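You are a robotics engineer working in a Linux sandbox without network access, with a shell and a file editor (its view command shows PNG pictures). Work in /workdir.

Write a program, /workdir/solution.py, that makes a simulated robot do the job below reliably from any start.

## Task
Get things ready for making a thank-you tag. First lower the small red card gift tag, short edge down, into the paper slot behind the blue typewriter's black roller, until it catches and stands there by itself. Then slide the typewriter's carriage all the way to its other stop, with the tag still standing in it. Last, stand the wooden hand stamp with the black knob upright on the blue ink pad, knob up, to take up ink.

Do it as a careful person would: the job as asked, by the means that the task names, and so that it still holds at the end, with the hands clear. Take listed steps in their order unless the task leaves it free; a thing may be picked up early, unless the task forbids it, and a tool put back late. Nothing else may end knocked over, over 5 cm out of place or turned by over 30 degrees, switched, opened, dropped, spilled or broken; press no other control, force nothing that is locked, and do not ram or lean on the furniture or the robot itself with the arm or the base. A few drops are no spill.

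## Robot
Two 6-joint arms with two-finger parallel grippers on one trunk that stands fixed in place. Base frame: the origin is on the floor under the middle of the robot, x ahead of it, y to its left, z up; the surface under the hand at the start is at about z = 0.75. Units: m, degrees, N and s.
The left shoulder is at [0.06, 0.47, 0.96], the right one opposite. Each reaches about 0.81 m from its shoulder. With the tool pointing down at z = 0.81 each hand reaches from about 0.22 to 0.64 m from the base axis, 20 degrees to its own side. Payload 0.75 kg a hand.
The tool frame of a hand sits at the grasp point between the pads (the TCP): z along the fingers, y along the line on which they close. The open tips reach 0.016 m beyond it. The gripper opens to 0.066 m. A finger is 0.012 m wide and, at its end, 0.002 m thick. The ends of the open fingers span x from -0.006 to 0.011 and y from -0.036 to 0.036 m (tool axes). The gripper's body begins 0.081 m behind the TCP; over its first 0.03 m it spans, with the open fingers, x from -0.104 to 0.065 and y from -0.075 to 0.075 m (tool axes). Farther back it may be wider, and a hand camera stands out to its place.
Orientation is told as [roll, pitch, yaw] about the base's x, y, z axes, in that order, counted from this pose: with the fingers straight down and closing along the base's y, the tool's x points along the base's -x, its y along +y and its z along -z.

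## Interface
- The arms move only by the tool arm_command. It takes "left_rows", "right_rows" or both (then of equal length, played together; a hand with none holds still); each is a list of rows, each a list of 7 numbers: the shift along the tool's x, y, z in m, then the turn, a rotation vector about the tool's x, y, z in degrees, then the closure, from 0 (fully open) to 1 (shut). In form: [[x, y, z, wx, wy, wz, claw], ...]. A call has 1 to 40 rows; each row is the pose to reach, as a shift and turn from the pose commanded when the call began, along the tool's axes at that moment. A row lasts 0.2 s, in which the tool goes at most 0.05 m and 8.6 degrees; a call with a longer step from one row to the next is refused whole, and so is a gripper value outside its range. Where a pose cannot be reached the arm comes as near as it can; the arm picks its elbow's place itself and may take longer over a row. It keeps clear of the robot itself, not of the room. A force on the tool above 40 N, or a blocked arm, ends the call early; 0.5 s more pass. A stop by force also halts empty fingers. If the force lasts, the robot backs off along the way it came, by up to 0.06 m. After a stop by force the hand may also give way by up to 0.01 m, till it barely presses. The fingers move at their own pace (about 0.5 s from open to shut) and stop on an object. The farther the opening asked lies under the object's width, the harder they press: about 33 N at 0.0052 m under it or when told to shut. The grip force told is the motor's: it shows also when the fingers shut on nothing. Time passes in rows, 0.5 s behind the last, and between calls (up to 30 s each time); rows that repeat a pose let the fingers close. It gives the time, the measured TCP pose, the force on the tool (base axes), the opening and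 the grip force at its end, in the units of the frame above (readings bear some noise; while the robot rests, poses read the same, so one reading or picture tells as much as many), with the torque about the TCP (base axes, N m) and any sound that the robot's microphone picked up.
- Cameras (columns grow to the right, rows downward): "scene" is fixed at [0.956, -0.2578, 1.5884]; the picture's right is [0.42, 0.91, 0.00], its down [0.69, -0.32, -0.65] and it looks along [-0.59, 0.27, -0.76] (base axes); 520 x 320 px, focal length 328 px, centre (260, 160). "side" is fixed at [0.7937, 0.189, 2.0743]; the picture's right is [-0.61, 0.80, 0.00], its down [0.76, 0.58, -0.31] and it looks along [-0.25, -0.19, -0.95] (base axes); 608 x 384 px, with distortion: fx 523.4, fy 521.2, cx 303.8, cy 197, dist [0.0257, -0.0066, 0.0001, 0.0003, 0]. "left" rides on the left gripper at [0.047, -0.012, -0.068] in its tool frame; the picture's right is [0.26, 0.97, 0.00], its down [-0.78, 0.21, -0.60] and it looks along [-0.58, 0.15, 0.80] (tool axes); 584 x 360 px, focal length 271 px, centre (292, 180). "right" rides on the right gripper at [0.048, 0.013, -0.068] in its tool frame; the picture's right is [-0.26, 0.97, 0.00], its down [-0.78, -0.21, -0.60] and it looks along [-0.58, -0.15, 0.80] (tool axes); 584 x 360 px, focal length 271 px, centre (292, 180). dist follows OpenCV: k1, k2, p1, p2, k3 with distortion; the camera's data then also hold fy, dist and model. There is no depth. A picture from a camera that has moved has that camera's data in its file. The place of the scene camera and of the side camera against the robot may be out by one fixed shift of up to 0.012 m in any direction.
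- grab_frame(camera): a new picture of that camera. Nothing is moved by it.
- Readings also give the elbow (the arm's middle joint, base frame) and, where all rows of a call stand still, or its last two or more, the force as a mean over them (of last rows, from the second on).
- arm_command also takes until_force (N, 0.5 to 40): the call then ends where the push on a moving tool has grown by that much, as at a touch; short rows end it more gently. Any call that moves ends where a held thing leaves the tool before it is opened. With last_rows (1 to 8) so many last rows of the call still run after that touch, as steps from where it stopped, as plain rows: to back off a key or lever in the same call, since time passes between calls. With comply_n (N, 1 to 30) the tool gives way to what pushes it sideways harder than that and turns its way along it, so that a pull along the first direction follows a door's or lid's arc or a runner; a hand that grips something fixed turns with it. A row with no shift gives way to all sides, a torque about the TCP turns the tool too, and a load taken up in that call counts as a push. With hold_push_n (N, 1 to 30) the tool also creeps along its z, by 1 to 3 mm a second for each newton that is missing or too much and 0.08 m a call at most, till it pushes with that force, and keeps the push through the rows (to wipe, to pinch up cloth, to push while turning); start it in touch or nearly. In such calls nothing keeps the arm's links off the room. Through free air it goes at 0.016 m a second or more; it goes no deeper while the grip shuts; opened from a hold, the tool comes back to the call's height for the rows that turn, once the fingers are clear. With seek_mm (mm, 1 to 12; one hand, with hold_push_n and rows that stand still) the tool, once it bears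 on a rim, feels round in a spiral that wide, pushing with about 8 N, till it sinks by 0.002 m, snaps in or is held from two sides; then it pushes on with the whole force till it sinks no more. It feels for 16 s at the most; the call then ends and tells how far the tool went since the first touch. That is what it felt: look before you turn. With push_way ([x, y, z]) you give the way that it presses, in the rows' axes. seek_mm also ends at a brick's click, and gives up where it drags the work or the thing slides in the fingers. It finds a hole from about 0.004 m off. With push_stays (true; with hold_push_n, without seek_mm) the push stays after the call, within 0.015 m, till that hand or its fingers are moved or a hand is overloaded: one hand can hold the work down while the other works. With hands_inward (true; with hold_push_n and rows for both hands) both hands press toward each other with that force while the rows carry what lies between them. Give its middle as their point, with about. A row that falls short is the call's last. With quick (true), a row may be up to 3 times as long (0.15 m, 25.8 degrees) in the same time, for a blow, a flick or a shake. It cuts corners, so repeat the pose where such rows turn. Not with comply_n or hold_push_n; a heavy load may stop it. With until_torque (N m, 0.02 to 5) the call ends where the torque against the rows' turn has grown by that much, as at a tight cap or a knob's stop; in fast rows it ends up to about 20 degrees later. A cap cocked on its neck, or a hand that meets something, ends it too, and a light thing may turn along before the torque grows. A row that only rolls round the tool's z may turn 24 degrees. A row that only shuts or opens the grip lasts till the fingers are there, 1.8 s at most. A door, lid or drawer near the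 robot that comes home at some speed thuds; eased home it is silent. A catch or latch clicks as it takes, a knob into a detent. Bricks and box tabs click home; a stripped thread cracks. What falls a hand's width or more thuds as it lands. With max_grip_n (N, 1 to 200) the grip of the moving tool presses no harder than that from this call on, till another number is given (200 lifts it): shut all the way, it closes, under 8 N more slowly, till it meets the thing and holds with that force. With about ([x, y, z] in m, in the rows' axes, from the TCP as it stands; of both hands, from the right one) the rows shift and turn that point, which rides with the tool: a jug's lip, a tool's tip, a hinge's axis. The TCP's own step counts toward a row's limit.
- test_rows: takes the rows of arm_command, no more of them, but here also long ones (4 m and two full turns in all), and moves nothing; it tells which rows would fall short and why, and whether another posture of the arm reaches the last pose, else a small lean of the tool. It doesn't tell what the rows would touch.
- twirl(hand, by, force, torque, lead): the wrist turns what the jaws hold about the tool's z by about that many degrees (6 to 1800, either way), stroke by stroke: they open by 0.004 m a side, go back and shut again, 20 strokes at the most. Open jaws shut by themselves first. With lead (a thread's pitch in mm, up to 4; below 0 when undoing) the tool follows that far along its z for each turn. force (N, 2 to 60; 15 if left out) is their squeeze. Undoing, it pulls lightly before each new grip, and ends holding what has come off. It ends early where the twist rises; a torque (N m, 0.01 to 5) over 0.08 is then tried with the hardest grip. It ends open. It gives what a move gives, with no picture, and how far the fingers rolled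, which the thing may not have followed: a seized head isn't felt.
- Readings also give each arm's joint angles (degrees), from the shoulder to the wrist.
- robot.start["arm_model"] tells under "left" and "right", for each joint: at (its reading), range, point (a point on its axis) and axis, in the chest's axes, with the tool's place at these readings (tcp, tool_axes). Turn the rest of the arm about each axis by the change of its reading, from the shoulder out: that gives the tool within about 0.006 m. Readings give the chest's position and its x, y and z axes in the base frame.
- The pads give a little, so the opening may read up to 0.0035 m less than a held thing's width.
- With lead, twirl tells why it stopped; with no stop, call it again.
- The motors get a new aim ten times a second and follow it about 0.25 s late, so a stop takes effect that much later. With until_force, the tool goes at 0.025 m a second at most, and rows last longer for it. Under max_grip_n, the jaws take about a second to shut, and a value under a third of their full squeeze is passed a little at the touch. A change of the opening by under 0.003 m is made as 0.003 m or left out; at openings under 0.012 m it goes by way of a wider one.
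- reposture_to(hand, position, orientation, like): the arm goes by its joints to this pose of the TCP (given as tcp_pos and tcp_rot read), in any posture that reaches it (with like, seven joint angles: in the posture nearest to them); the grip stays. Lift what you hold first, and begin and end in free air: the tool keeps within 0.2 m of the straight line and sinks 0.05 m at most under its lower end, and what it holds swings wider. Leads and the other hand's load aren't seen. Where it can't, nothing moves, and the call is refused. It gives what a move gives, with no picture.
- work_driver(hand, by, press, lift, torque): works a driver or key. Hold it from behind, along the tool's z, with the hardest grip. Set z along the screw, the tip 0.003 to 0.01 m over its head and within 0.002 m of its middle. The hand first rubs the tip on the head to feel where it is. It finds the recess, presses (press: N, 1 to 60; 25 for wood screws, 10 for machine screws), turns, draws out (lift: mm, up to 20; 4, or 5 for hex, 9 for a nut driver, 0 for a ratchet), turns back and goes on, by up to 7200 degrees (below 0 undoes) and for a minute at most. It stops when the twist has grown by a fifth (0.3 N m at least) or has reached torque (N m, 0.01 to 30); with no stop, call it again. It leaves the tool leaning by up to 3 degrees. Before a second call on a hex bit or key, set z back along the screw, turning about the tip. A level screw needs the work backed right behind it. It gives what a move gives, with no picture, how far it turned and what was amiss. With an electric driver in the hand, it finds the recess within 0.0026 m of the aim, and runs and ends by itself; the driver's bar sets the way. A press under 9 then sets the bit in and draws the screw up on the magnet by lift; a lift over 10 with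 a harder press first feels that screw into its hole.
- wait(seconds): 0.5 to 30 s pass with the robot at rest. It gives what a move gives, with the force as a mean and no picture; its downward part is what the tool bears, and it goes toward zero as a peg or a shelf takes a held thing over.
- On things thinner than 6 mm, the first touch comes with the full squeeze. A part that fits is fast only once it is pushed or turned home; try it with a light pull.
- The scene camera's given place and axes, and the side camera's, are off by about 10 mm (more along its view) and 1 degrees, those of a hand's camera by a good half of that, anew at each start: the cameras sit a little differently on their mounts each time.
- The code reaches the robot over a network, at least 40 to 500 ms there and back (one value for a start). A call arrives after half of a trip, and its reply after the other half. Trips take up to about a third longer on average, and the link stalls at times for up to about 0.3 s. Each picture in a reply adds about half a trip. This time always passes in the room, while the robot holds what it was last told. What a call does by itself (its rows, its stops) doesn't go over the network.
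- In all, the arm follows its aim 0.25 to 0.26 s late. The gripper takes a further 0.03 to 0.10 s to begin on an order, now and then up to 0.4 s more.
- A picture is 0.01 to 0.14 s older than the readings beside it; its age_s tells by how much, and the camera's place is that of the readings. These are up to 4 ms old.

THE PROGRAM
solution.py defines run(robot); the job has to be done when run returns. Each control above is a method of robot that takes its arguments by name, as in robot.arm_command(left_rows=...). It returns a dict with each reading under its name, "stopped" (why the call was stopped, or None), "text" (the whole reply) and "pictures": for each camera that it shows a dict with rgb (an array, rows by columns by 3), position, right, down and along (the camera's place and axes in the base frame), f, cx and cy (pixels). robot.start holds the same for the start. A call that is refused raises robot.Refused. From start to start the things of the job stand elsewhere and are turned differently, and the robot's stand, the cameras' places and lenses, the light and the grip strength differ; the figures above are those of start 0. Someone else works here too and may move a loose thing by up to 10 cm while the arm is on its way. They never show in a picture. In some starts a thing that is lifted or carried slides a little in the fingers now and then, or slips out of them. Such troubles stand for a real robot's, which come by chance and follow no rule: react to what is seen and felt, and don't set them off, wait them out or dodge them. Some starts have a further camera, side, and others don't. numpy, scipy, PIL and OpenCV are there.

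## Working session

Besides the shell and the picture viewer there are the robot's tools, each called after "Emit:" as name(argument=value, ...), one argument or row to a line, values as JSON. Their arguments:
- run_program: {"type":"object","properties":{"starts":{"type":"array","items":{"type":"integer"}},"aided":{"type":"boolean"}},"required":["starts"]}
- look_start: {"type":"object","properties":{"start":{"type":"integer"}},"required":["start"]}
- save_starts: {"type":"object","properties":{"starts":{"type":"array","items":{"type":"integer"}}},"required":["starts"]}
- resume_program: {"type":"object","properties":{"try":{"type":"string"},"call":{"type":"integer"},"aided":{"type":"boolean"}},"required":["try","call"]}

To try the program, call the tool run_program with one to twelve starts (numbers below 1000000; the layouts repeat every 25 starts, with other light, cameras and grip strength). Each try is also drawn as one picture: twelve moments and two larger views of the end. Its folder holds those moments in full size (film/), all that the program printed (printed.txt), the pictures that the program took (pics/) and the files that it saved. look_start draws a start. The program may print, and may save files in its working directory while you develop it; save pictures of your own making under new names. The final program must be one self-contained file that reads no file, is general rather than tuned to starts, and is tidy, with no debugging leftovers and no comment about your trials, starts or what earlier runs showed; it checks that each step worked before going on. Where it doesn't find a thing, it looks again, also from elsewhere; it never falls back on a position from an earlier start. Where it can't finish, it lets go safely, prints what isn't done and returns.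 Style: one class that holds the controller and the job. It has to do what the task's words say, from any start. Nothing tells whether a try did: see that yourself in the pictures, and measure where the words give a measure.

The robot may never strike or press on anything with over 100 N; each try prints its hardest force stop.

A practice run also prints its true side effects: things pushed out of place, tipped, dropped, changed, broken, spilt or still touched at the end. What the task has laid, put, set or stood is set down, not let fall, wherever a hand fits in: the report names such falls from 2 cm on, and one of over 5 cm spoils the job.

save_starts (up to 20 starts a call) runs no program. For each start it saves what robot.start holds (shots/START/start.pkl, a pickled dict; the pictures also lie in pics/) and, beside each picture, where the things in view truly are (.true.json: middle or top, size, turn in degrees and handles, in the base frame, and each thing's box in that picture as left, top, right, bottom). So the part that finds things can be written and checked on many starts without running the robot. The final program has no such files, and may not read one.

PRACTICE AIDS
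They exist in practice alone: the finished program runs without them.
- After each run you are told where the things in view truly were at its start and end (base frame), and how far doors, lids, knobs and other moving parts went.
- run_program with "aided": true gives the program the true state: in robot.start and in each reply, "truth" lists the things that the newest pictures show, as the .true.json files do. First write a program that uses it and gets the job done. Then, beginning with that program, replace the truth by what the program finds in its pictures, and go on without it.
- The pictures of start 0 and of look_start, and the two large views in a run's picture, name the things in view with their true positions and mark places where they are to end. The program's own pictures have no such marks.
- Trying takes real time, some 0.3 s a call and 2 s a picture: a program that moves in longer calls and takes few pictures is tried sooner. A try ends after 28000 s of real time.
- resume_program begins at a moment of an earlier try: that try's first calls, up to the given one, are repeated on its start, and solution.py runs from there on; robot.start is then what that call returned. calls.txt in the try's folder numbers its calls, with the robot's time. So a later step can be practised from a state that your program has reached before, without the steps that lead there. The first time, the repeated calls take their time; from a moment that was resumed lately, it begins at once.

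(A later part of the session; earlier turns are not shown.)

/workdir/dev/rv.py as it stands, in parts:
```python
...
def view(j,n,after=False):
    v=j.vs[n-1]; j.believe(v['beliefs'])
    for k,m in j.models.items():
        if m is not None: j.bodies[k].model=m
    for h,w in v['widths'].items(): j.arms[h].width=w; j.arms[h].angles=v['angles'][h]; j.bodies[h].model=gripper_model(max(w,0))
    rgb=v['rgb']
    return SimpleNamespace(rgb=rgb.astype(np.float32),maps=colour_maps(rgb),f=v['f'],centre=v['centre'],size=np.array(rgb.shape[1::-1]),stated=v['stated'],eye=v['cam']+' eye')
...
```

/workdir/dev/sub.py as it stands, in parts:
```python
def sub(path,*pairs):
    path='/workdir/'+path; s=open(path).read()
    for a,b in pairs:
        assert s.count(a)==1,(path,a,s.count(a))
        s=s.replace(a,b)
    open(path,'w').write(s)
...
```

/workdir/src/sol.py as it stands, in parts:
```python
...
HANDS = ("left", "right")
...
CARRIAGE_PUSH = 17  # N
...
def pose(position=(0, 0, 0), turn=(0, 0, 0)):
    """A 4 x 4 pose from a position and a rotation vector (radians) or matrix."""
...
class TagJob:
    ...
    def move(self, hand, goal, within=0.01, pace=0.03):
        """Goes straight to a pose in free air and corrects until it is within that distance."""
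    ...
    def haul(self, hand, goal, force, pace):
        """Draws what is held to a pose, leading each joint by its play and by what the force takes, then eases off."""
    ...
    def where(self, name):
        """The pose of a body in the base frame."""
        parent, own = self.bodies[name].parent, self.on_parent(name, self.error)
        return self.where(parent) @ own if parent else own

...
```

Emit:
resume_program(
  try="030_start50",
  call=79,
)

```text
start 50: the program ran to its end; ended at 297 s after 69 calls; force stops 5, the hardest at 40 N; side effects: none; picture: runs/056_start50/film.png
truly, at the start (base frame, m): gift tag middle [0.58, -0.33, 0.819], turned -90.0 degrees; typewriter paper slot top [0.536, -0.05, 0.833], turned -90.0 degrees; typewriter carriage middle [0.519, -0.048, 0.846], slid to 0.0 (shut 0.0, open 0.09); thanks stamp middle [0.274, 0.17, 0.784], turned 156.0 degrees; blue ink pad middle [0.665, 0.217, 0.757], turned 18.0 degrees; digit 8 key middle [0.378, -0.095, 0.819], slid to -0.0 (shut 0.0, open 0.009); digit 9 key middle [0.378, -0.117, 0.819], slid to -0.0 (shut 0.0, open 0.009); digit 7 key middle [0.378, -0.072, 0.819], slid to -0.0 (shut 0.0, open 0.009); letter i key middle [0.357, -0.106, 0.81], slid to -0.0 (shut 0.0, open 0.009); digit 0 key middle [0.378, -0.14, 0.819], slid to -0.0 (shut 0.0, open 0.009); letter u key middle [0.357, -0.084, 0.81], slid to -0.0 (shut 0.0, open 0.009); letter o key middle [0.357, -0.129, 0.81], slid to -0.0 (shut 0.0, open 0.009); digit 6 key middle [0.378, -0.05, 0.819], slid to -0.0 (shut 0.0, open 0.009); letter y key middle [0.357, -0.061, 0.81], slid to -0.0 (shut 0.0, open 0.009); letter p key middle [0.357, -0.151, 0.81], slid to -0.0 (shut 0.0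, open 0.009); letter j key middle [0.336, -0.095, 0.801], slid to -0.0 (shut 0.0, open 0.009)
truly, at the end (base frame, m): gift tag middle [0.513, 0.045, 0.883], turned -88.0 degrees; typewriter paper slot top [0.517, 0.056, 0.833], turned -88.0 degrees; typewriter carriage middle [0.5, 0.058, 0.846], slid to 0.09 (shut 0.0, open 0.09); thanks stamp middle [0.668, 0.217, 0.799], turned -147.0 degrees; blue ink pad middle [0.665, 0.217, 0.757], turned 18.0 degrees; gum arabic pot middle [0.58, -0.33, 0.784], turned -90.0 degrees; letter p key middle [0.343, -0.14, 0.81], slid to -0.0 (shut 0.0, open 0.009); digit 0 key middle [0.364, -0.128, 0.819], slid to -0.0 (shut 0.0, open 0.009); letter l key middle [0.322, -0.129, 0.801], slid to -0.0 (shut 0.0, open 0.009); letter o key middle [0.343, -0.117, 0.81], slid to -0.0 (shut 0.0, open 0.009); digit 9 key middle [0.364, -0.106, 0.819], slid to -0.0 (shut 0.0, open 0.009); letter k key middle [0.322, -0.107, 0.801], slid to -0.0 (shut 0.0, open 0.009); letter i key middle [0.342, -0.095, 0.81], slid to -0.0 (shut 0.0, open 0.009); digit 8 key middle [0.363, -0.083, 0.819], slid to -0.0 (shut 0.0, open 0.009); digit 1 key middle [0.359, 0.074, 0.819], slid to -0.0 (shut 0.0, open 0.009); letter j key middle [0.321, -0.084, 0.801], slid to -0.0 (shut 0.0, open 0.009)
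truly, parts that move: typewriter carriage slides from 0 (shut) to 90 (open) mm: 0 at the start, 0 to 90 on the way, 90 at the end; digit 8 key slides from 0 (shut) to 9 (open) mm: -0 at the start, -0 to -0 on the way, -0 at the end; digit 9 key slides from 0 (shut) to 9 (open) mm: -0 at the start, -0 to -0 on the way, -0 at the end; digit 7 key slides from 0 (shut) to 9 (open) mm: -0 at the start, -0 to -0 on the way, -0 at the end; letter i key slides from 0 (shut) to 9 (open) mm: -0 at the start, -0 to -0 on the way, -0 at the end; digit 0 key slides from 0 (shut) to 9 (open) mm: -0 at the start, -0 to -0 on the way, -0 at the end; letter u key slides from 0 (shut) to 9 (open) mm: -0 at the start, -0 to -0 on the way, -0 at the end; letter o key slides from 0 (shut) to 9 (open) mm: -0 at the start, -0 to -0 on the way, -0 at the end
[slide_carriage pic 0] Setback: the hand has left the line of the carriage.
finished
```

```bash
cd /workdir && grep -E "haul|PLAN|TROUBLE|^l " runs/056_start50/log.txt | cut -c1-200
```

```text
TROUBLE Trouble('the hand has left the line of the carriage') ['slide_carriage']
l swing   380   420  1000 | e   0.8  -1.4  -9.9 2.1 | q     8    -4   108     3    78     7 | lag  0.26  1.88 -0.15 -0.04  0.23 -0.35 | F    17    -3     2  t 181 
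r haul   499  -108   854 | e  -0.0  -3.4   0.0 0.6 | q    28    36    88    53    41    77 | lag -2.65  0.33  0.18 -1.76  0.03  1.31 | F     2   -17     9 M -0.21 -0.02 -0.06 t 203 
r haul   499   -96   854 | e   0.1  -3.6  -0.1 0.9 | q    30    37    86    52    40    79 | lag -2.55  0.26  0.18 -2.32 -0.16  1.86 | F     1   -19    10 M -0.20 -0.17 -0.26 t 206 
r haul   499   -93   854 | e   0.1  -7.2  -0.0 1.1 | q    30    37    86    51    41    80 | lag  0.00  0.00  0.00  0.00  0.00  0.00 | F     0    -1     2 M  0.02 -0.43 -0.35 t 209 stopped in row 8 (r
l swing   527   267  1000 | e  -4.7   3.3  -7.1 1.5 | q    22    16    84     3    61    -0 | lag -0.14 -0.00  1.05  0.03  0.41  0.37 | F   -15     6    -3  t 229 
l swing   250   197  1000 | e   3.6  -2.0 -11.7 1.6 | q    53     4   100     4    87    -0 | lag -0.34  2.11 -0.19  0.05 -0.46  0.23 | F    10   -13     1  t 231 
PLAN 0.09 67.5 (35, '   29   -12   122    41    62   -86')
l swing   284   216   990 | e   0.0   0.0   0.0 0.0 | q    29   -10   122    40    62   -85 | lag  0.15  1.93 -0.34 -0.60  0.41  0.40 | F    14    -7     2  t 240 
l grip 0.044 0.044 0.0 F    11    -7     1 
l glide   284   222   876 | e   0.6   1.2   1.5 0.3 | q    28     1   135    55    44  -110 | lag -0.00 -0.17 -0.39 -0.88  0.64  0.38 | F     1    -1     7  t 243 
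l glide   281   193   835 | e   2.7  -1.0   1.2 0.6 | q    33    10   134    65    36  -117 | lag -0.25 -0.13  0.82 -0.32  0.21  0.00 | F   -10     8     5  t 245 
l glide   278   172   803 | e   1.4  -0.8  -0.2 0.5 | q    37    17   133    76    32  -125 | lag -0.25  0.03  0.89  0.52  0.11 -0.81 | F    -8     7     7  t 247 
l grip 0 0.0236 33.0 F    -8     8     5 
l glide   280   170   814 | e   1.0  -0.1   0.3 0.5 | q    37    15   132    70    33  -120 | lag -0.12  2.08  0.69 -0.48 -0.37  0.01 | F    -1     0   -11  t 251 
l glide   283   216   880 | e  -1.7  -0.2  -0.0 0.3 | q    29     1   134    55    44  -108 | lag  0.17  2.00 -0.15 -0.06 -0.21 -0.16 | F    12    -8    -8  t 253 
l glide   281   216  1000 | e   0.2   1.3   0.0 0.5 | q    29   -13   122    41    62   -86 | lag  0.12  1.68  1.05 -0.39 -0.59 -0.04 | F     2    -1   -11  t 255 
l swing   634   244   990 | e   0.0   0.0   0.0 0.0 | q    15    34    59    21    59   -33 | lag  0.12  0.20  1.23  0.04 -0.26 -0.45 | F   -25     6    -6  t 262 
l glide   637   243   896 | e  -2.2   0.3  -5.8 0.8 | q    16    38    72    25    42   -39 | lag -0.17  0.29  0.10 -0.09  0.27 -0.13 | F     4     1     6  t 265 
l glide   637   243   896 | e  -1.1  -1.1  -4.8 0.4 | q    16    38    72    25    41   -40 | lag -0.09  2.20  1.13  0.35  0.07 -0.59 | F    -6     2    -7  t 266 
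l glide   637   243   896 | e  -1.1  -1.5  -4.1 0.4 | q    16    38    72    25    41   -40 | lag  0.01  2.36  1.28  0.12 -0.71 -0.56 | F    -4     1    -8  t 266 
l glide   637   243   896 | e  -0.8  -0.4  -3.3 0.5 | q    16    38    71    25    42   -39 | lag  0.11  2.59  1.10  0.22 -0.38 -0.43 | F    -4     0    -8  t 267 
l glide   653   228   863 | e  -0.2   0.5  -0.4 0.5 | q    16    45    65    25    41   -38 | lag -0.30  0.41  0.59  0.06  1.06 -0.34 | F   -22     8     2  t 270 
l glide   670   213   830 | e   0.0  -0.9  -0.6 0.4 | q    18    52    58    23    40   -36 | lag -0.04  0.38  0.76 -0.62  0.53  0.46 | F   -24     9     3  t 272 
l glide   670   213   814 | e   1.8   0.6   3.0 0.7 | q    17    53    58    24    38   -37 | lag  0.14  0.03  0.17 -0.19  0.04  0.25 | F     7    -2     8  t 274 
l relax   672   214   817 | e  -0.0  -0.1   0.1 0.1 | q    17    53    58    24    38   -37 | lag -0.01  1.41  0.34 -0.02  0.12  0.06 | F   -13     3    -0  t 275 
l grip 0.044 0.0444 0.1 F   -12     4    -1 
l glide   638   244   895 | e  -1.3   0.3  -5.7 0.9 | q    16    38    72    24    41   -38 | lag  0.18  2.96 -0.14 -0.23 -0.11  0.37 | F    23    -8    -4  t 279 
l glide   638   244   895 | e  -0.1   1.5  -4.4 0.5 | q    15    38    72    25    41   -39 | lag  0.12  3.16 -0.16 -0.44  0.71  0.28 | F    14    -4    -5  t 280 
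l glide   637   245  1000 | e  -0.1   0.3   0.3 0.2 | q    15    33    58    20    58   -31 | lag  0.11  2.83  1.04 -0.31 -0.49  0.21 | F    -1     0    -9  t 282 
l swing   527   267  1000 | e   2.9  -0.5 -21.0 2.3 | q    22    19    82     3    61    -1 | lag -0.05  2.63 -0.38 -0.09  0.02  0.02 | F    20    -8     0  t 283 
l swing   527   267  1000 | e   0.1  -0.6 -21.7 2.4 | q    22    18    82     3    61    -1 | lag  0.15  2.23  0.34 -0.26 -0.19  0.31 | F    15    -6     0  t 285 
l glide   527   267  1000 | e  -0.7   0.5   3.1 0.5 | q    22    17    79     4    65    -1 | lag  0.02  2.41  1.14  0.06 -0.48 -0.21 | F     0    -1    -8  t 286 
l swing   380   420  1000 | e   3.3  -2.0  -9.7 1.6 | q     7    -3   107     4    78     7 | lag  0.35  2.06 -0.42 -0.15 -0.10 -0.09 | F    16    -3     0  t 288 
```

```bash
cd /workdir && awk 'length>120{print FILENAME": "FNR": "length": "$0}' src/p*.py; python -m pyflakes src/sol.py 2>&1 | head; for c in $(grep -oE "^[A-Z_]+(, [A-Z_]+)* =" src/p0_head.py | tr -d '=,' ); do n=$(grep -cw $c src/sol.py); [ $n -lt 2 ] && echo unused $c; done; for d in $(grep -oE "def [a-z_]+" src/sol.py | cut -c5-); do n=$(grep -cw $d src/sol.py); [ $n -lt 2 ] && echo unused def $d; done
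```

```text
src/p3_core.py: 17: 121:         names = [*HANDS, *(hand + " arm" for hand in HANDS), *(camera + " eye" for camera in start["pictures"]), *models]
src/p3_core.py: 52: 121:         """Joint angles for a pose with room to spare at every joint, close to the given ones; None if there are none."""
src/p3_core.py: 297: 121:         """Fits a body to a view. Gives the share of its outline that shows, or 0 and no change if that is too little."""
src/p3_core.py: 301: 122:             self.error = self.dice.multivariate_normal(prior, 2 * self.spread, check_valid="ignore") if attempt else prior
src/p4_job.py: 270: 122:             moved = self.haul("right", pose((aim - first) * along) @ start, CARRIAGE_PUSH * along, 0.003 + 0.002 * stalls)
src/p4_job.py: 395: 121:             self.move("left", self.where("stamp") @ grasp @ pose((0, 0, -back)), 0.003 + 0.05 * back, 0.015 + 0.2 * back)
python3.13: No module named pyflakes
unused def __init__
```

```bash
cd /workdir && python - <<'EOF'
import sys; sys.path.insert(0,'dev')
from sub import sub
sub('src/p3_core.py',
("""        names = [*HANDS, *(hand + " arm" for hand in HANDS), *(camera + " eye" for camera in start["pictures"]), *models]
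""","""        names = [*HANDS, *(hand + " arm" for hand in HANDS), *(name + " eye" for name in start["pictures"]), *models]
"""),
('''"""Joint angles for a pose with room to spare at every joint, close to the given ones; None if there are none."""''',
 '''"""Joint angles for a pose with room to spare at every joint, close to the given ones, or None."""'''),
('''"""Fits a body to a view. Gives the share of its outline that shows, or 0 and no change if that is too little."""''',
 '''"""Fits a body to a view. Gives the share of its outline that shows; if too little does, 0 and no change."""'''),
("""            self.error = self.dice.multivariate_normal(prior, 2 * self.spread, check_valid="ignore") if attempt else prior
""","""            if attempt:
                self.error = self.dice.multivariate_normal(prior, 2 * self.spread, check_valid="ignore")
"""))
sub('src/p4_job.py',
("""            moved = self.haul("right", pose((aim - first) * along) @ start, CARRIAGE_PUSH * along, 0.003 + 0.002 * stalls)
""","""            goal = pose((aim - first) * along) @ start
            moved = self.haul("right", goal, CARRIAGE_PUSH * along, 0.003 + 0.002 * stalls)
"""),
("""            self.move("left", self.where("stamp") @ grasp @ pose((0, 0, -back)), 0.003 + 0.05 * back, 0.015 + 0.2 * back)
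""","""            goal = self.where("stamp") @ grasp @ pose((0, 0, -back))
            self.move("left", goal, 0.003 + 0.05 * back, 0.015 + 0.2 * back)
"""))
EOF
./build.sh && awk 'length>120' src/sol.py; cp dev/wrap_dbg.py solution.py && cat solution.py
```

```text
import sys; sys.path.insert(0,'/workdir/dev')
from dbg import run
```

Emit:
run_program(
  starts=[69,70,71,72,73,74,75,76,77,78,79,80],
)

```text
start 69: the program ran to its end; ended at 228 s after 126 calls; force stops 0; side effects: none; picture: runs/057_start69/film.png
truly, at the start (base frame, m): gift tag middle [0.53, -0.33, 0.819], turned -90.0 degrees; typewriter paper slot top [0.486, -0.05, 0.833], turned -90.0 degrees; typewriter carriage middle [0.469, -0.048, 0.846], slid to 0.0 (shut 0.0, open 0.09); thanks stamp middle [0.307, 0.198, 0.784], turned -110.0 degrees; blue ink pad middle [0.453, 0.222, 0.757], turned -36.0 degrees; digit 8 key middle [0.328, -0.095, 0.819], slid to -0.0 (shut 0.0, open 0.009); digit 7 key middle [0.328, -0.072, 0.819], slid to -0.0 (shut 0.0, open 0.009); digit 9 key middle [0.328, -0.117, 0.819], slid to -0.0 (shut 0.0, open 0.009); digit 6 key middle [0.328, -0.05, 0.819], slid to -0.0 (shut 0.0, open 0.009); digit 0 key middle [0.328, -0.14, 0.819], slid to -0.0 (shut 0.0, open 0.009); digit 5 key middle [0.328, -0.027, 0.819], slid to -0.0 (shut 0.0, open 0.009); letter u key middle [0.307, -0.084, 0.81], slid to -0.0 (shut 0.0, open 0.009); letter i key middle [0.307, -0.106, 0.81], slid to -0.0 (shut 0.0, open 0.009); letter y key middle [0.307, -0.061, 0.81], slid to -0.0 (shut 0.0, open 0.009); letter o key middle [0.307, -0.129, 0.81], slid to -0.0 (shut 0.0, open 0.009); digit 4 key middle [0.328, -0.005, 0.819], slid to -0.0 (shut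 0.0, open 0.009)
truly, at the end (base frame, m): gift tag middle [0.489, 0.035, 0.883], turned -90.0 degrees; typewriter paper slot top [0.486, 0.04, 0.833], turned -90.0 degrees; typewriter carriage middle [0.469, 0.042, 0.846], slid to 0.09 (shut 0.0, open 0.09); thanks stamp middle [0.461, 0.23, 0.799], turned -36.0 degrees; blue ink pad middle [0.453, 0.222, 0.757], turned -36.0 degrees; gum arabic pot middle [0.53, -0.33, 0.784], turned -90.0 degrees; digit 0 key middle [0.328, -0.14, 0.819], slid to -0.0 (shut 0.0, open 0.009); letter p key middle [0.307, -0.151, 0.81], slid to -0.0 (shut 0.0, open 0.009); letter o key middle [0.307, -0.129, 0.81], slid to -0.0 (shut 0.0, open 0.009); digit 9 key middle [0.328, -0.117, 0.819], slid to -0.0 (shut 0.0, open 0.009); letter l key middle [0.286, -0.14, 0.801], slid to -0.0 (shut 0.0, open 0.009); letter i key middle [0.307, -0.106, 0.81], slid to -0.0 (shut 0.0, open 0.009); letter k key middle [0.286, -0.117, 0.801], slid to -0.0 (shut 0.0, open 0.009); digit 8 key middle [0.328, -0.095, 0.819], slid to -0.0 (shut 0.0, open 0.009); letter j key middle [0.286, -0.095, 0.801], slid to -0.0 (shut 0.0, open 0.009); letter u key middle [0.307, -0.084, 0.81], slid to -0.0 (shut 0.0, open 0.009)
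truly, parts that move: typewriter carriage slides from 0 (shut) to 90 (open) mm: 0 at the start, 0 to 90 on the way, 90 at the end; digit 8 key slides from 0 (shut) to 9 (open) mm: -0 at the start, -0 to -0 on the way, -0 at the end; digit 7 key slides from 0 (shut) to 9 (open) mm: -0 at the start, -0 to -0 on the way, -0 at the end; digit 9 key slides from 0 (shut) to 9 (open) mm: -0 at the start, -0 to -0 on the way, -0 at the end; digit 6 key slides from 0 (shut) to 9 (open) mm: -0 at the start, -0 to -0 on the way, -0 at the end; digit 0 key slides from 0 (shut) to 9 (open) mm: -0 at the start, -0 to -0 on the way, -0 at the end; digit 5 key slides from 0 (shut) to 9 (open) mm: -0 at the start, -0 to -0 on the way, -0 at the end; letter u key slides from 0 (shut) to 9 (open) mm: -0 at the start, -0 to -0 on the way, -0 at the end
The job is done.

start 70: the program ran to its end; ended at 287 s after 129 calls; force stops 2, the hardest at 40 N; side effects: none; picture: runs/057_start70/film.png
truly, at the start (base frame, m): gift tag middle [0.53, -0.33, 0.819], turned -90.0 degrees; typewriter paper slot top [0.486, -0.05, 0.833], turned -90.0 degrees; typewriter carriage middle [0.469, -0.048, 0.846], slid to 0.0 (shut 0.0, open 0.09); thanks stamp middle [0.384, 0.33, 0.784], turned -3.0 degrees; blue ink pad middle [0.407, 0.162, 0.757], turned -12.0 degrees; digit 8 key middle [0.328, -0.095, 0.819], slid to -0.0 (shut 0.0, open 0.009); digit 9 key middle [0.328, -0.117, 0.819], slid to -0.0 (shut 0.0, open 0.009); digit 7 key middle [0.328, -0.072, 0.819], slid to -0.0 (shut 0.0, open 0.009); digit 0 key middle [0.328, -0.14, 0.819], slid to -0.0 (shut 0.0, open 0.009); digit 6 key middle [0.328, -0.05, 0.819], slid to -0.0 (shut 0.0, open 0.009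); digit 5 key middle [0.328, -0.027, 0.819], slid to -0.0 (shut 0.0, open 0.009); letter i key middle [0.307, -0.106, 0.81], slid to -0.0 (shut 0.0, open 0.009); letter u key middle [0.307, -0.084, 0.81], slid to -0.0 (shut 0.0, open 0.009); letter o key middle [0.307, -0.129, 0.81], slid to -0.0 (shut 0.0, open 0.009); letter y key middle [0.307, -0.061, 0.81], slid to -0.0 (shut 0.0, open 0.009); letter p key middle [0.307, -0.151, 0.81], slid to -0.0 (shut 0.0, open 0.009)
truly, at the end (base frame, m): gift tag middle [0.483, 0.036, 0.883], turned -90.0 degrees; typewriter paper slot top [0.486, 0.041, 0.833], turned -90.0 degrees; typewriter carriage middle [0.469, 0.043, 0.846], slid to 0.09 (shut 0.0, open 0.09); thanks stamp middle [0.399, 0.174, 0.799], turned -12.0 degrees; blue ink pad middle [0.407, 0.162, 0.757], turned -12.0 degrees; gum arabic pot middle [0.53, -0.33, 0.784], turned -90.0 degrees; letter p key middle [0.308, -0.151, 0.81], slid to -0.0 (shut 0.0, open 0.009); digit 0 key middle [0.329, -0.14, 0.819], slid to -0.0 (shut 0.0, open 0.009); letter o key middle [0.308, -0.129, 0.81], slid to -0.0 (shut 0.0, open 0.009); letter l key middle [0.287, -0.14, 0.801], slid to -0.0 (shut 0.0, open 0.009); digit 9 key middle [0.329, -0.117, 0.819], slid to -0.0 (shut 0.0, open 0.009); letter k key middle [0.287, -0.117, 0.801], slid to -0.0 (shut 0.0, open 0.009); letter i key middle [0.307, -0.106, 0.81], slid to -0.0 (shut 0.0, open 0.009); digit 8 key middle [0.328, -0.095, 0.819], slid to -0.0 (shut 0.0, open 0.009); letter j key middle [0.286, -0.095, 0.801], slid to -0.0 (shut 0.0, open 0.009); letter u key middle [0.307, -0.084, 0.81], slid to -0.0 (shut 0.0, open 0.009)
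truly, parts that move: typewriter carriage slides from 0 (shut) to 90 (open) mm: 0 at the start, 0 to 90 on the way, 90 at the end; digit 8 key slides from 0 (shut) to 9 (open) mm: -0 at the start, -0 to -0 on the way, -0 at the end; digit 9 key slides from 0 (shut) to 9 (open) mm: -0 at the start, -0 to -0 on the way, -0 at the end; digit 7 key slides from 0 (shut) to 9 (open) mm: -0 at the start, -0 to -0 on the way, -0 at the end; digit 0 key slides from 0 (shut) to 9 (open) mm: -0 at the start, -0 to -0 on the way, -0 at the end; digit 6 key slides from 0 (shut) to 9 (open) mm: -0 at the start, -0 to -0 on the way, -0 at the end; digit 5 key slides from 0 (shut) to 9 (open) mm: -0 at the start, -0 to -0 on the way, -0 at the end; letter i key slides from 0 (shut) to 9 (open) mm: -0 at the start, -0 to -0 on the way, -0 at the end
The job is done.

start 71: the program ran to its end; ended at 232 s after 130 calls; force stops 0; side effects: none; picture: runs/057_start71/film.png
truly, at the start (base frame, m): gift tag middle [0.58, -0.33, 0.819], turned -90.0 degrees; typewriter paper slot top [0.536, -0.05, 0.833], turned -90.0 degrees; typewriter carriage middle [0.519, -0.048, 0.846], slid to 0.0 (shut 0.0, open 0.09); thanks stamp middle [0.265, 0.232, 0.784], turned 60.0 degrees; blue ink pad middle [0.589, 0.373, 0.757], turned 28.0 degrees; digit 1 key middle [0.378, 0.063, 0.819], slid to -0.0 (shut 0.0, open 0.009); letter q key middle [0.357, 0.051, 0.81], slid to -0.0 (shut 0.0, open 0.009); digit 2 key middle [0.378, 0.04, 0.819], slid to -0.0 (shut 0.0, open 0.009); letter w key middle [0.357, 0.029, 0.81], slid to -0.0 (shut 0.0, open 0.009); letter a key middle [0.336, 0.04, 0.801], slid to -0.0 (shut 0.0, open 0.009); digit 3 key middle [0.378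, 0.018, 0.819], slid to -0.0 (shut 0.0, open 0.009); letter s key middle [0.336, 0.018, 0.801], slid to -0.0 (shut 0.0, open 0.009); letter e key middle [0.357, 0.006, 0.81], slid to -0.0 (shut 0.0, open 0.009); letter z key middle [0.315, 0.029, 0.792], slid to -0.0 (shut 0.0, open 0.009); digit 4 key middle [0.378, -0.005, 0.819], slid to -0.0 (shut 0.0, open 0.009); letter d key middle [0.336, -0.005, 0.801], slid to -0.0 (shut 0.0, open 0.009)
truly, at the end (base frame, m): gift tag middle [0.538, 0.038, 0.883], turned -90.0 degrees; typewriter paper slot top [0.536, 0.04, 0.833], turned -90.0 degrees; typewriter carriage middle [0.519, 0.042, 0.846], slid to 0.09 (shut 0.0, open 0.09); thanks stamp middle [0.589, 0.373, 0.799], turned -168.0 degrees; blue ink pad middle [0.589, 0.373, 0.757], turned 28.0 degrees; gum arabic pot middle [0.58, -0.33, 0.784], turned -90.0 degrees; letter p key middle [0.357, -0.151, 0.81], slid to -0.0 (shut 0.0, open 0.009); digit 0 key middle [0.378, -0.14, 0.819], slid to -0.0 (shut 0.0, open 0.009); letter l key middle [0.336, -0.14, 0.801], slid to -0.0 (shut 0.0, open 0.009); letter o key middle [0.357, -0.129, 0.81], slid to -0.0 (shut 0.0, open 0.009); digit 9 key middle [0.378, -0.117, 0.819], slid to -0.0 (shut 0.0, open 0.009); letter k key middle [0.336, -0.117, 0.801], slid to -0.0 (shut 0.0, open 0.009); letter i key middle [0.357, -0.106, 0.81], slid to -0.0 (shut 0.0, open 0.009); digit 8 key middle [0.378, -0.095, 0.819], slid to -0.0 (shut 0.0, open 0.009); letter m key middle [0.315, -0.106, 0.792], slid to -0.0 (shut 0.0, open 0.009); letter j key middle [0.336, -0.095, 0.801], slid to -0.0 (shut 0.0, open 0.009)
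truly, parts that move: typewriter carriage slides from 0 (shut) to 90 (open) mm: 0 at the start, 0 to 90 on the way, 90 at the end; digit 1 key slides from 0 (shut) to 9 (open) mm: -0 at the start, -0 to -0 on the way, -0 at the end; letter q key slides from 0 (shut) to 9 (open) mm: -0 at the start, -0 to -0 on the way, -0 at the end; digit 2 key slides from 0 (shut) to 9 (open) mm: -0 at the start, -0 to -0 on the way, -0 at the end; letter w key slides from 0 (shut) to 9 (open) mm: -0 at the start, -0 to -0 on the way, -0 at the end; letter a key slides from 0 (shut) to 9 (open) mm: -0 at the start, -0 to -0 on the way, -0 at the end; digit 3 key slides from 0 (shut) to 9 (open) mm: -0 at the start, -0 to -0 on the way, -0 at the end; letter s key slides from 0 (shut) to 9 (open) mm: -0 at the start, -0 to -0 on the way, -0 at the end
The job is done.

start 72: the program ran to its end; ended at 242 s after 126 calls; force stops 0; side effects: none; picture: runs/057_start72/film.png
truly, at the start (base frame, m): gift tag middle [0.58, -0.33, 0.819], turned -90.0 degrees; typewriter paper slot top [0.536, -0.05, 0.833], turned -90.0 degrees; typewriter carriage middle [0.519, -0.048, 0.846], slid to 0.0 (shut 0.0, open 0.09); thanks stamp middle [0.425, 0.386, 0.784], turned 4.0 degrees; blue ink pad middle [0.51, 0.281, 0.757], turned 128.0 degrees; digit 6 key middle [0.378, -0.05, 0.819], slid to -0.0 (shut 0.0, open 0.009); digit 5 key middle [0.378, -0.028, 0.819], slid to -0.0 (shut 0.0, open 0.009); digit 7 key middle [0.378, -0.073, 0.819], slid to -0.0 (shut 0.0, open 0.009); letter t key middle [0.357, -0.039, 0.81], slid to -0.0 (shut 0.0, open 0.009); letter y key middle [0.357, -0.061, 0.81], slid to -0.0 (shut 0.0, open 0.009); digit 4 key middle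 [0.378, -0.005, 0.819], slid to -0.0 (shut 0.0, open 0.009); letter r key middle [0.357, -0.016, 0.81], slid to -0.0 (shut 0.0, open 0.009); digit 8 key middle [0.378, -0.095, 0.819], slid to -0.0 (shut 0.0, open 0.009); letter u key middle [0.357, -0.084, 0.81], slid to -0.0 (shut 0.0, open 0.009); letter g key middle [0.336, -0.05, 0.801], slid to -0.0 (shut 0.0, open 0.009); letter f key middle [0.336, -0.028, 0.801], slid to -0.0 (shut 0.0, open 0.009)
truly, at the end (base frame, m): gift tag middle [0.539, 0.035, 0.883], turned -90.0 degrees; typewriter paper slot top [0.536, 0.04, 0.833], turned -90.0 degrees; typewriter carriage middle [0.519, 0.042, 0.846], slid to 0.09 (shut 0.0, open 0.09); thanks stamp middle [0.512, 0.28, 0.799], turned -37.0 degrees; blue ink pad middle [0.51, 0.281, 0.757], turned 128.0 degrees; gum arabic pot middle [0.58, -0.33, 0.784], turned -90.0 degrees; letter p key middle [0.357, -0.151, 0.81], slid to -0.0 (shut 0.0, open 0.009); digit 0 key middle [0.378, -0.14, 0.819], slid to -0.0 (shut 0.0, open 0.009); letter l key middle [0.336, -0.14, 0.801], slid to -0.0 (shut 0.0, open 0.009); letter o key middle [0.357, -0.129, 0.81], slid to -0.0 (shut 0.0, open 0.009); digit 9 key middle [0.378, -0.118, 0.819], slid to -0.0 (shut 0.0, open 0.009); letter k key middle [0.336, -0.118, 0.801], slid to -0.0 (shut 0.0, open 0.009); letter i key middle [0.357, -0.106, 0.81], slid to -0.0 (shut 0.0, open 0.009); digit 8 key middle [0.378, -0.095, 0.819], slid to -0.0 (shut 0.0, open 0.009); letter m key middle [0.315, -0.106, 0.792], slid to -0.0 (shut 0.0, open 0.009); letter j key middle [0.336, -0.095, 0.801], slid to -0.0 (shut 0.0, open 0.009)
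truly, parts that move: typewriter carriage slides from 0 (shut) to 90 (open) mm: 0 at the start, 0 to 90 on the way, 90 at the end; digit 6 key slides from 0 (shut) to 9 (open) mm: -0 at the start, -0 to -0 on the way, -0 at the end; digit 5 key slides from 0 (shut) to 9 (open) mm: -0 at the start, -0 to -0 on the way, -0 at the end; digit 7 key slides from 0 (shut) to 9 (open) mm: -0 at the start, -0 to -0 on the way, -0 at the end; letter t key slides from 0 (shut) to 9 (open) mm: -0 at the start, -0 to -0 on the way, -0 at the end; letter y key slides from 0 (shut) to 9 (open) mm: -0 at the start, -0 to -0 on the way, -0 at the end; digit 4 key slides from 0 (shut) to 9 (open) mm: -0 at the start, -0 to -0 on the way, -0 at the end; letter r key slides from 0 (shut) to 9 (open) mm: -0 at the start, -0 to -0 on the way, -0 at the end
The job is done.

start 73: the program ran to its end; ended at 250 s after 123 calls; force stops 0; side effects: none; picture: runs/057_start73/film.png
truly, at the start (base frame, m): gift tag middle [0.58, -0.33, 0.819], turned -90.0 degrees; typewriter paper slot top [0.536, -0.05, 0.833], turned -90.0 degrees; typewriter carriage middle [0.519, -0.048, 0.846], slid to 0.0 (shut 0.0, open 0.09); thanks stamp middle [0.34, 0.144, 0.784], turned -6.0 degrees; blue ink pad middle [0.47, 0.254, 0.757], turned -170.0 degrees; digit 8 key middle [0.378, -0.095, 0.819], slid to -0.0 (shut 0.0, open 0.009); digit 7 key middle [0.378, -0.073, 0.819], slid to -0.0 (shut 0.0, open 0.009); digit 9 key middle [0.378, -0.118, 0.819], slid to -0.0 (shut 0.0, open 0.009); digit 6 key middle [0.378, -0.05, 0.819], slid to -0.0 (shut 0.0, open 0.009); digit 0 key middle [0.378, -0.14, 0.819], slid to -0.0 (shut 0.0, open 0.009); letter u key middle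 [0.357, -0.084, 0.81], slid to -0.0 (shut 0.0, open 0.009); letter i key middle [0.357, -0.106, 0.81], slid to -0.0 (shut 0.0, open 0.009); letter y key middle [0.357, -0.061, 0.81], slid to -0.0 (shut 0.0, open 0.009); digit 5 key middle [0.378, -0.028, 0.819], slid to -0.0 (shut 0.0, open 0.009); letter o key middle [0.357, -0.129, 0.81], slid to -0.0 (shut 0.0, open 0.009); letter t key middle [0.357, -0.039, 0.81], slid to -0.0 (shut 0.0, open 0.009)
truly, at the end (base frame, m): gift tag middle [0.539, 0.035, 0.883], turned -90.0 degrees; typewriter paper slot top [0.536, 0.04, 0.833], turned -90.0 degrees; typewriter carriage middle [0.519, 0.042, 0.846], slid to 0.09 (shut 0.0, open 0.09); thanks stamp middle [0.469, 0.255, 0.799], turned 25.0 degrees; blue ink pad middle [0.47, 0.254, 0.757], turned -170.0 degrees; gum arabic pot middle [0.58, -0.33, 0.784], turned -90.0 degrees; letter p key middle [0.357, -0.151, 0.81], slid to -0.0 (shut 0.0, open 0.009); digit 0 key middle [0.378, -0.14, 0.819], slid to -0.0 (shut 0.0, open 0.009); letter l key middle [0.336, -0.14, 0.801], slid to -0.0 (shut 0.0, open 0.009); letter o key middle [0.357, -0.129, 0.81], slid to -0.0 (shut 0.0, open 0.009); digit 9 key middle [0.378, -0.118, 0.819], slid to -0.0 (shut 0.0, open 0.009); letter k key middle [0.336, -0.118, 0.801], slid to -0.0 (shut 0.0, open 0.009); letter i key middle [0.357, -0.106, 0.81], slid to -0.0 (shut 0.0, open 0.009); digit 8 key middle [0.378, -0.095, 0.819], slid to -0.0 (shut 0.0, open 0.009); letter m key middle [0.315, -0.106, 0.792], slid to -0.0 (shut 0.0, open 0.009); letter j key middle [0.336, -0.095, 0.801], slid to -0.0 (shut 0.0, open 0.009)
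truly, parts that move: typewriter carriage slides from 0 (shut) to 90 (open) mm: 0 at the start, 0 to 90 on the way, 90 at the end; digit 8 key slides from 0 (shut) to 9 (open) mm: -0 at the start, -0 to -0 on the way, -0 at the end; digit 7 key slides from 0 (shut) to 9 (open) mm: -0 at the start, -0 to -0 on the way, -0 at the end; digit 9 key slides from 0 (shut) to 9 (open) mm: -0 at the start, -0 to -0 on the way, -0 at the end; digit 6 key slides from 0 (shut) to 9 (open) mm: -0 at the start, -0 to -0 on the way, -0 at the end; digit 0 key slides from 0 (shut) to 9 (open) mm: -0 at the start, -0 to -0 on the way, -0 at the end; letter u key slides from 0 (shut) to 9 (open) mm: -0 at the start, -0 to -0 on the way, -0 at the end; letter i key slides from 0 (shut) to 9 (open) mm: -0 at the start, -0 to -0 on the way, -0 at the end
The job is done.

start 74: the program ran to its end; ended at 256 s after 130 calls; force stops 1, the hardest at 40 N; side effects: none; picture: runs/057_start74/film.png
truly, at the start (base frame, m): gift tag middle [0.53, -0.38, 0.819], turned -90.0 degrees; typewriter paper slot top [0.486, -0.1, 0.833], turned -90.0 degrees; typewriter carriage middle [0.469, -0.098, 0.846], slid to 0.0 (shut 0.0, open 0.09); thanks stamp middle [0.415, 0.215, 0.784], turned 56.0 degrees; blue ink pad middle [0.626, 0.177, 0.757], turned 120.0 degrees; digit 7 key middle [0.328, -0.122, 0.819], slid to -0.0 (shut 0.0, open 0.009); digit 6 key middle [0.328, -0.1, 0.819], slid to -0.0 (shut 0.0, open 0.009); digit 8 key middle [0.328, -0.145, 0.819], slid to -0.0 (shut 0.0, open 0.009); digit 5 key middle [0.328, -0.077, 0.819], slid to -0.0 (shut 0.0, open 0.009); letter y key middle [0.307, -0.111, 0.81], slid to -0.0 (shut 0.0, open 0.009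); digit 9 key middle [0.328, -0.167, 0.819], slid to -0.0 (shut 0.0, open 0.009); letter u key middle [0.307, -0.134, 0.81], slid to -0.0 (shut 0.0, open 0.009); letter t key middle [0.307, -0.089, 0.81], slid to -0.0 (shut 0.0, open 0.009); digit 4 key middle [0.328, -0.055, 0.819], slid to -0.0 (shut 0.0, open 0.009); letter i key middle [0.307, -0.156, 0.81], slid to -0.0 (shut 0.0, open 0.009); letter r key middle [0.307, -0.066, 0.81], slid to -0.0 (shut 0.0, open 0.009)
truly, at the end (base frame, m): gift tag middle [0.483, -0.013, 0.883], turned -90.0 degrees; typewriter paper slot top [0.486, -0.009, 0.833], turned -90.0 degrees; typewriter carriage middle [0.469, -0.007, 0.846], slid to 0.09 (shut 0.0, open 0.09); thanks stamp middle [0.627, 0.176, 0.799], turned 135.0 degrees; blue ink pad middle [0.626, 0.177, 0.757], turned 120.0 degrees; gum arabic pot middle [0.53, -0.38, 0.784], turned -90.0 degrees; digit 0 key middle [0.329, -0.19, 0.819], slid to -0.0 (shut 0.0, open 0.009); letter p key middle [0.308, -0.201, 0.81], slid to -0.0 (shut 0.0, open 0.009); digit 9 key middle [0.329, -0.167, 0.819], slid to -0.0 (shut 0.0, open 0.009); letter o key middle [0.308, -0.179, 0.81], slid to -0.0 (shut 0.0, open 0.009); letter l key middle [0.287, -0.19, 0.801], slid to -0.0 (shut 0.0, open 0.009); letter i key middle [0.308, -0.156, 0.81], slid to -0.0 (shut 0.0, open 0.009); digit 8 key middle [0.328, -0.145, 0.819], slid to -0.0 (shut 0.0, open 0.009); letter k key middle [0.287, -0.167, 0.801], slid to -0.0 (shut 0.0, open 0.009); letter u key middle [0.307, -0.134, 0.81], slid to -0.0 (shut 0.0, open 0.009); letter j key middle [0.286, -0.145, 0.801], slid to -0.0 (shut 0.0, open 0.009)
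truly, parts that move: typewriter carriage slides from 0 (shut) to 90 (open) mm: 0 at the start, 0 to 90 on the way, 90 at the end; digit 7 key slides from 0 (shut) to 9 (open) mm: -0 at the start, -0 to -0 on the way, -0 at the end; digit 6 key slides from 0 (shut) to 9 (open) mm: -0 at the start, -0 to -0 on the way, -0 at the end; digit 8 key slides from 0 (shut) to 9 (open) mm: -0 at the start, -0 to -0 on the way, -0 at the end; digit 5 key slides from 0 (shut) to 9 (open) mm: -0 at the start, -0 to -0 on the way, -0 at the end; letter y key slides from 0 (shut) to 9 (open) mm: -0 at the start, -0 to -0 on the way, -0 at the end; digit 9 key slides from 0 (shut) to 9 (open) mm: -0 at the start, -0 to -0 on the way, -0 at the end; letter u key slides from 0 (shut) to 9 (open) mm: -0 at the start, -0 to -0 on the way, -0 at the end
The job is done.

start 75: the program ran to its end; ended at 233 s after 128 calls; force stops 1, the hardest at 40 N; side effects: none; picture: runs/057_start75/film.png
truly, at the start (base frame, m): gift tag middle [0.58, -0.33, 0.819], turned -90.0 degrees; typewriter paper slot top [0.536, -0.05, 0.833], turned -90.0 degrees; typewriter carriage middle [0.519, -0.048, 0.846], slid to 0.0 (shut 0.0, open 0.09); thanks stamp middle [0.274, 0.17, 0.784], turned 156.0 degrees; blue ink pad middle [0.665, 0.217, 0.757], turned 18.0 degrees; digit 9 key middle [0.378, -0.118, 0.819], slid to -0.0 (shut 0.0, open 0.009); digit 0 key middle [0.378, -0.14, 0.819], slid to -0.0 (shut 0.0, open 0.009); digit 8 key middle [0.378, -0.095, 0.819], slid to -0.0 (shut 0.0, open 0.009); digit 7 key middle [0.378, -0.073, 0.819], slid to -0.0 (shut 0.0, open 0.009); letter o key middle [0.357, -0.129, 0.81], slid to -0.0 (shut 0.0, open 0.009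); letter i key middle [0.357, -0.106, 0.81], slid to -0.0 (shut 0.0, open 0.009); letter p key middle [0.357, -0.151, 0.81], slid to -0.0 (shut 0.0, open 0.009); letter u key middle [0.357, -0.084, 0.81], slid to -0.0 (shut 0.0, open 0.009); digit 6 key middle [0.378, -0.05, 0.819], slid to -0.0 (shut 0.0, open 0.009); letter y key middle [0.357, -0.061, 0.81], slid to -0.0 (shut 0.0, open 0.009); letter k key middle [0.336, -0.118, 0.801], slid to -0.0 (shut 0.0, open 0.009)
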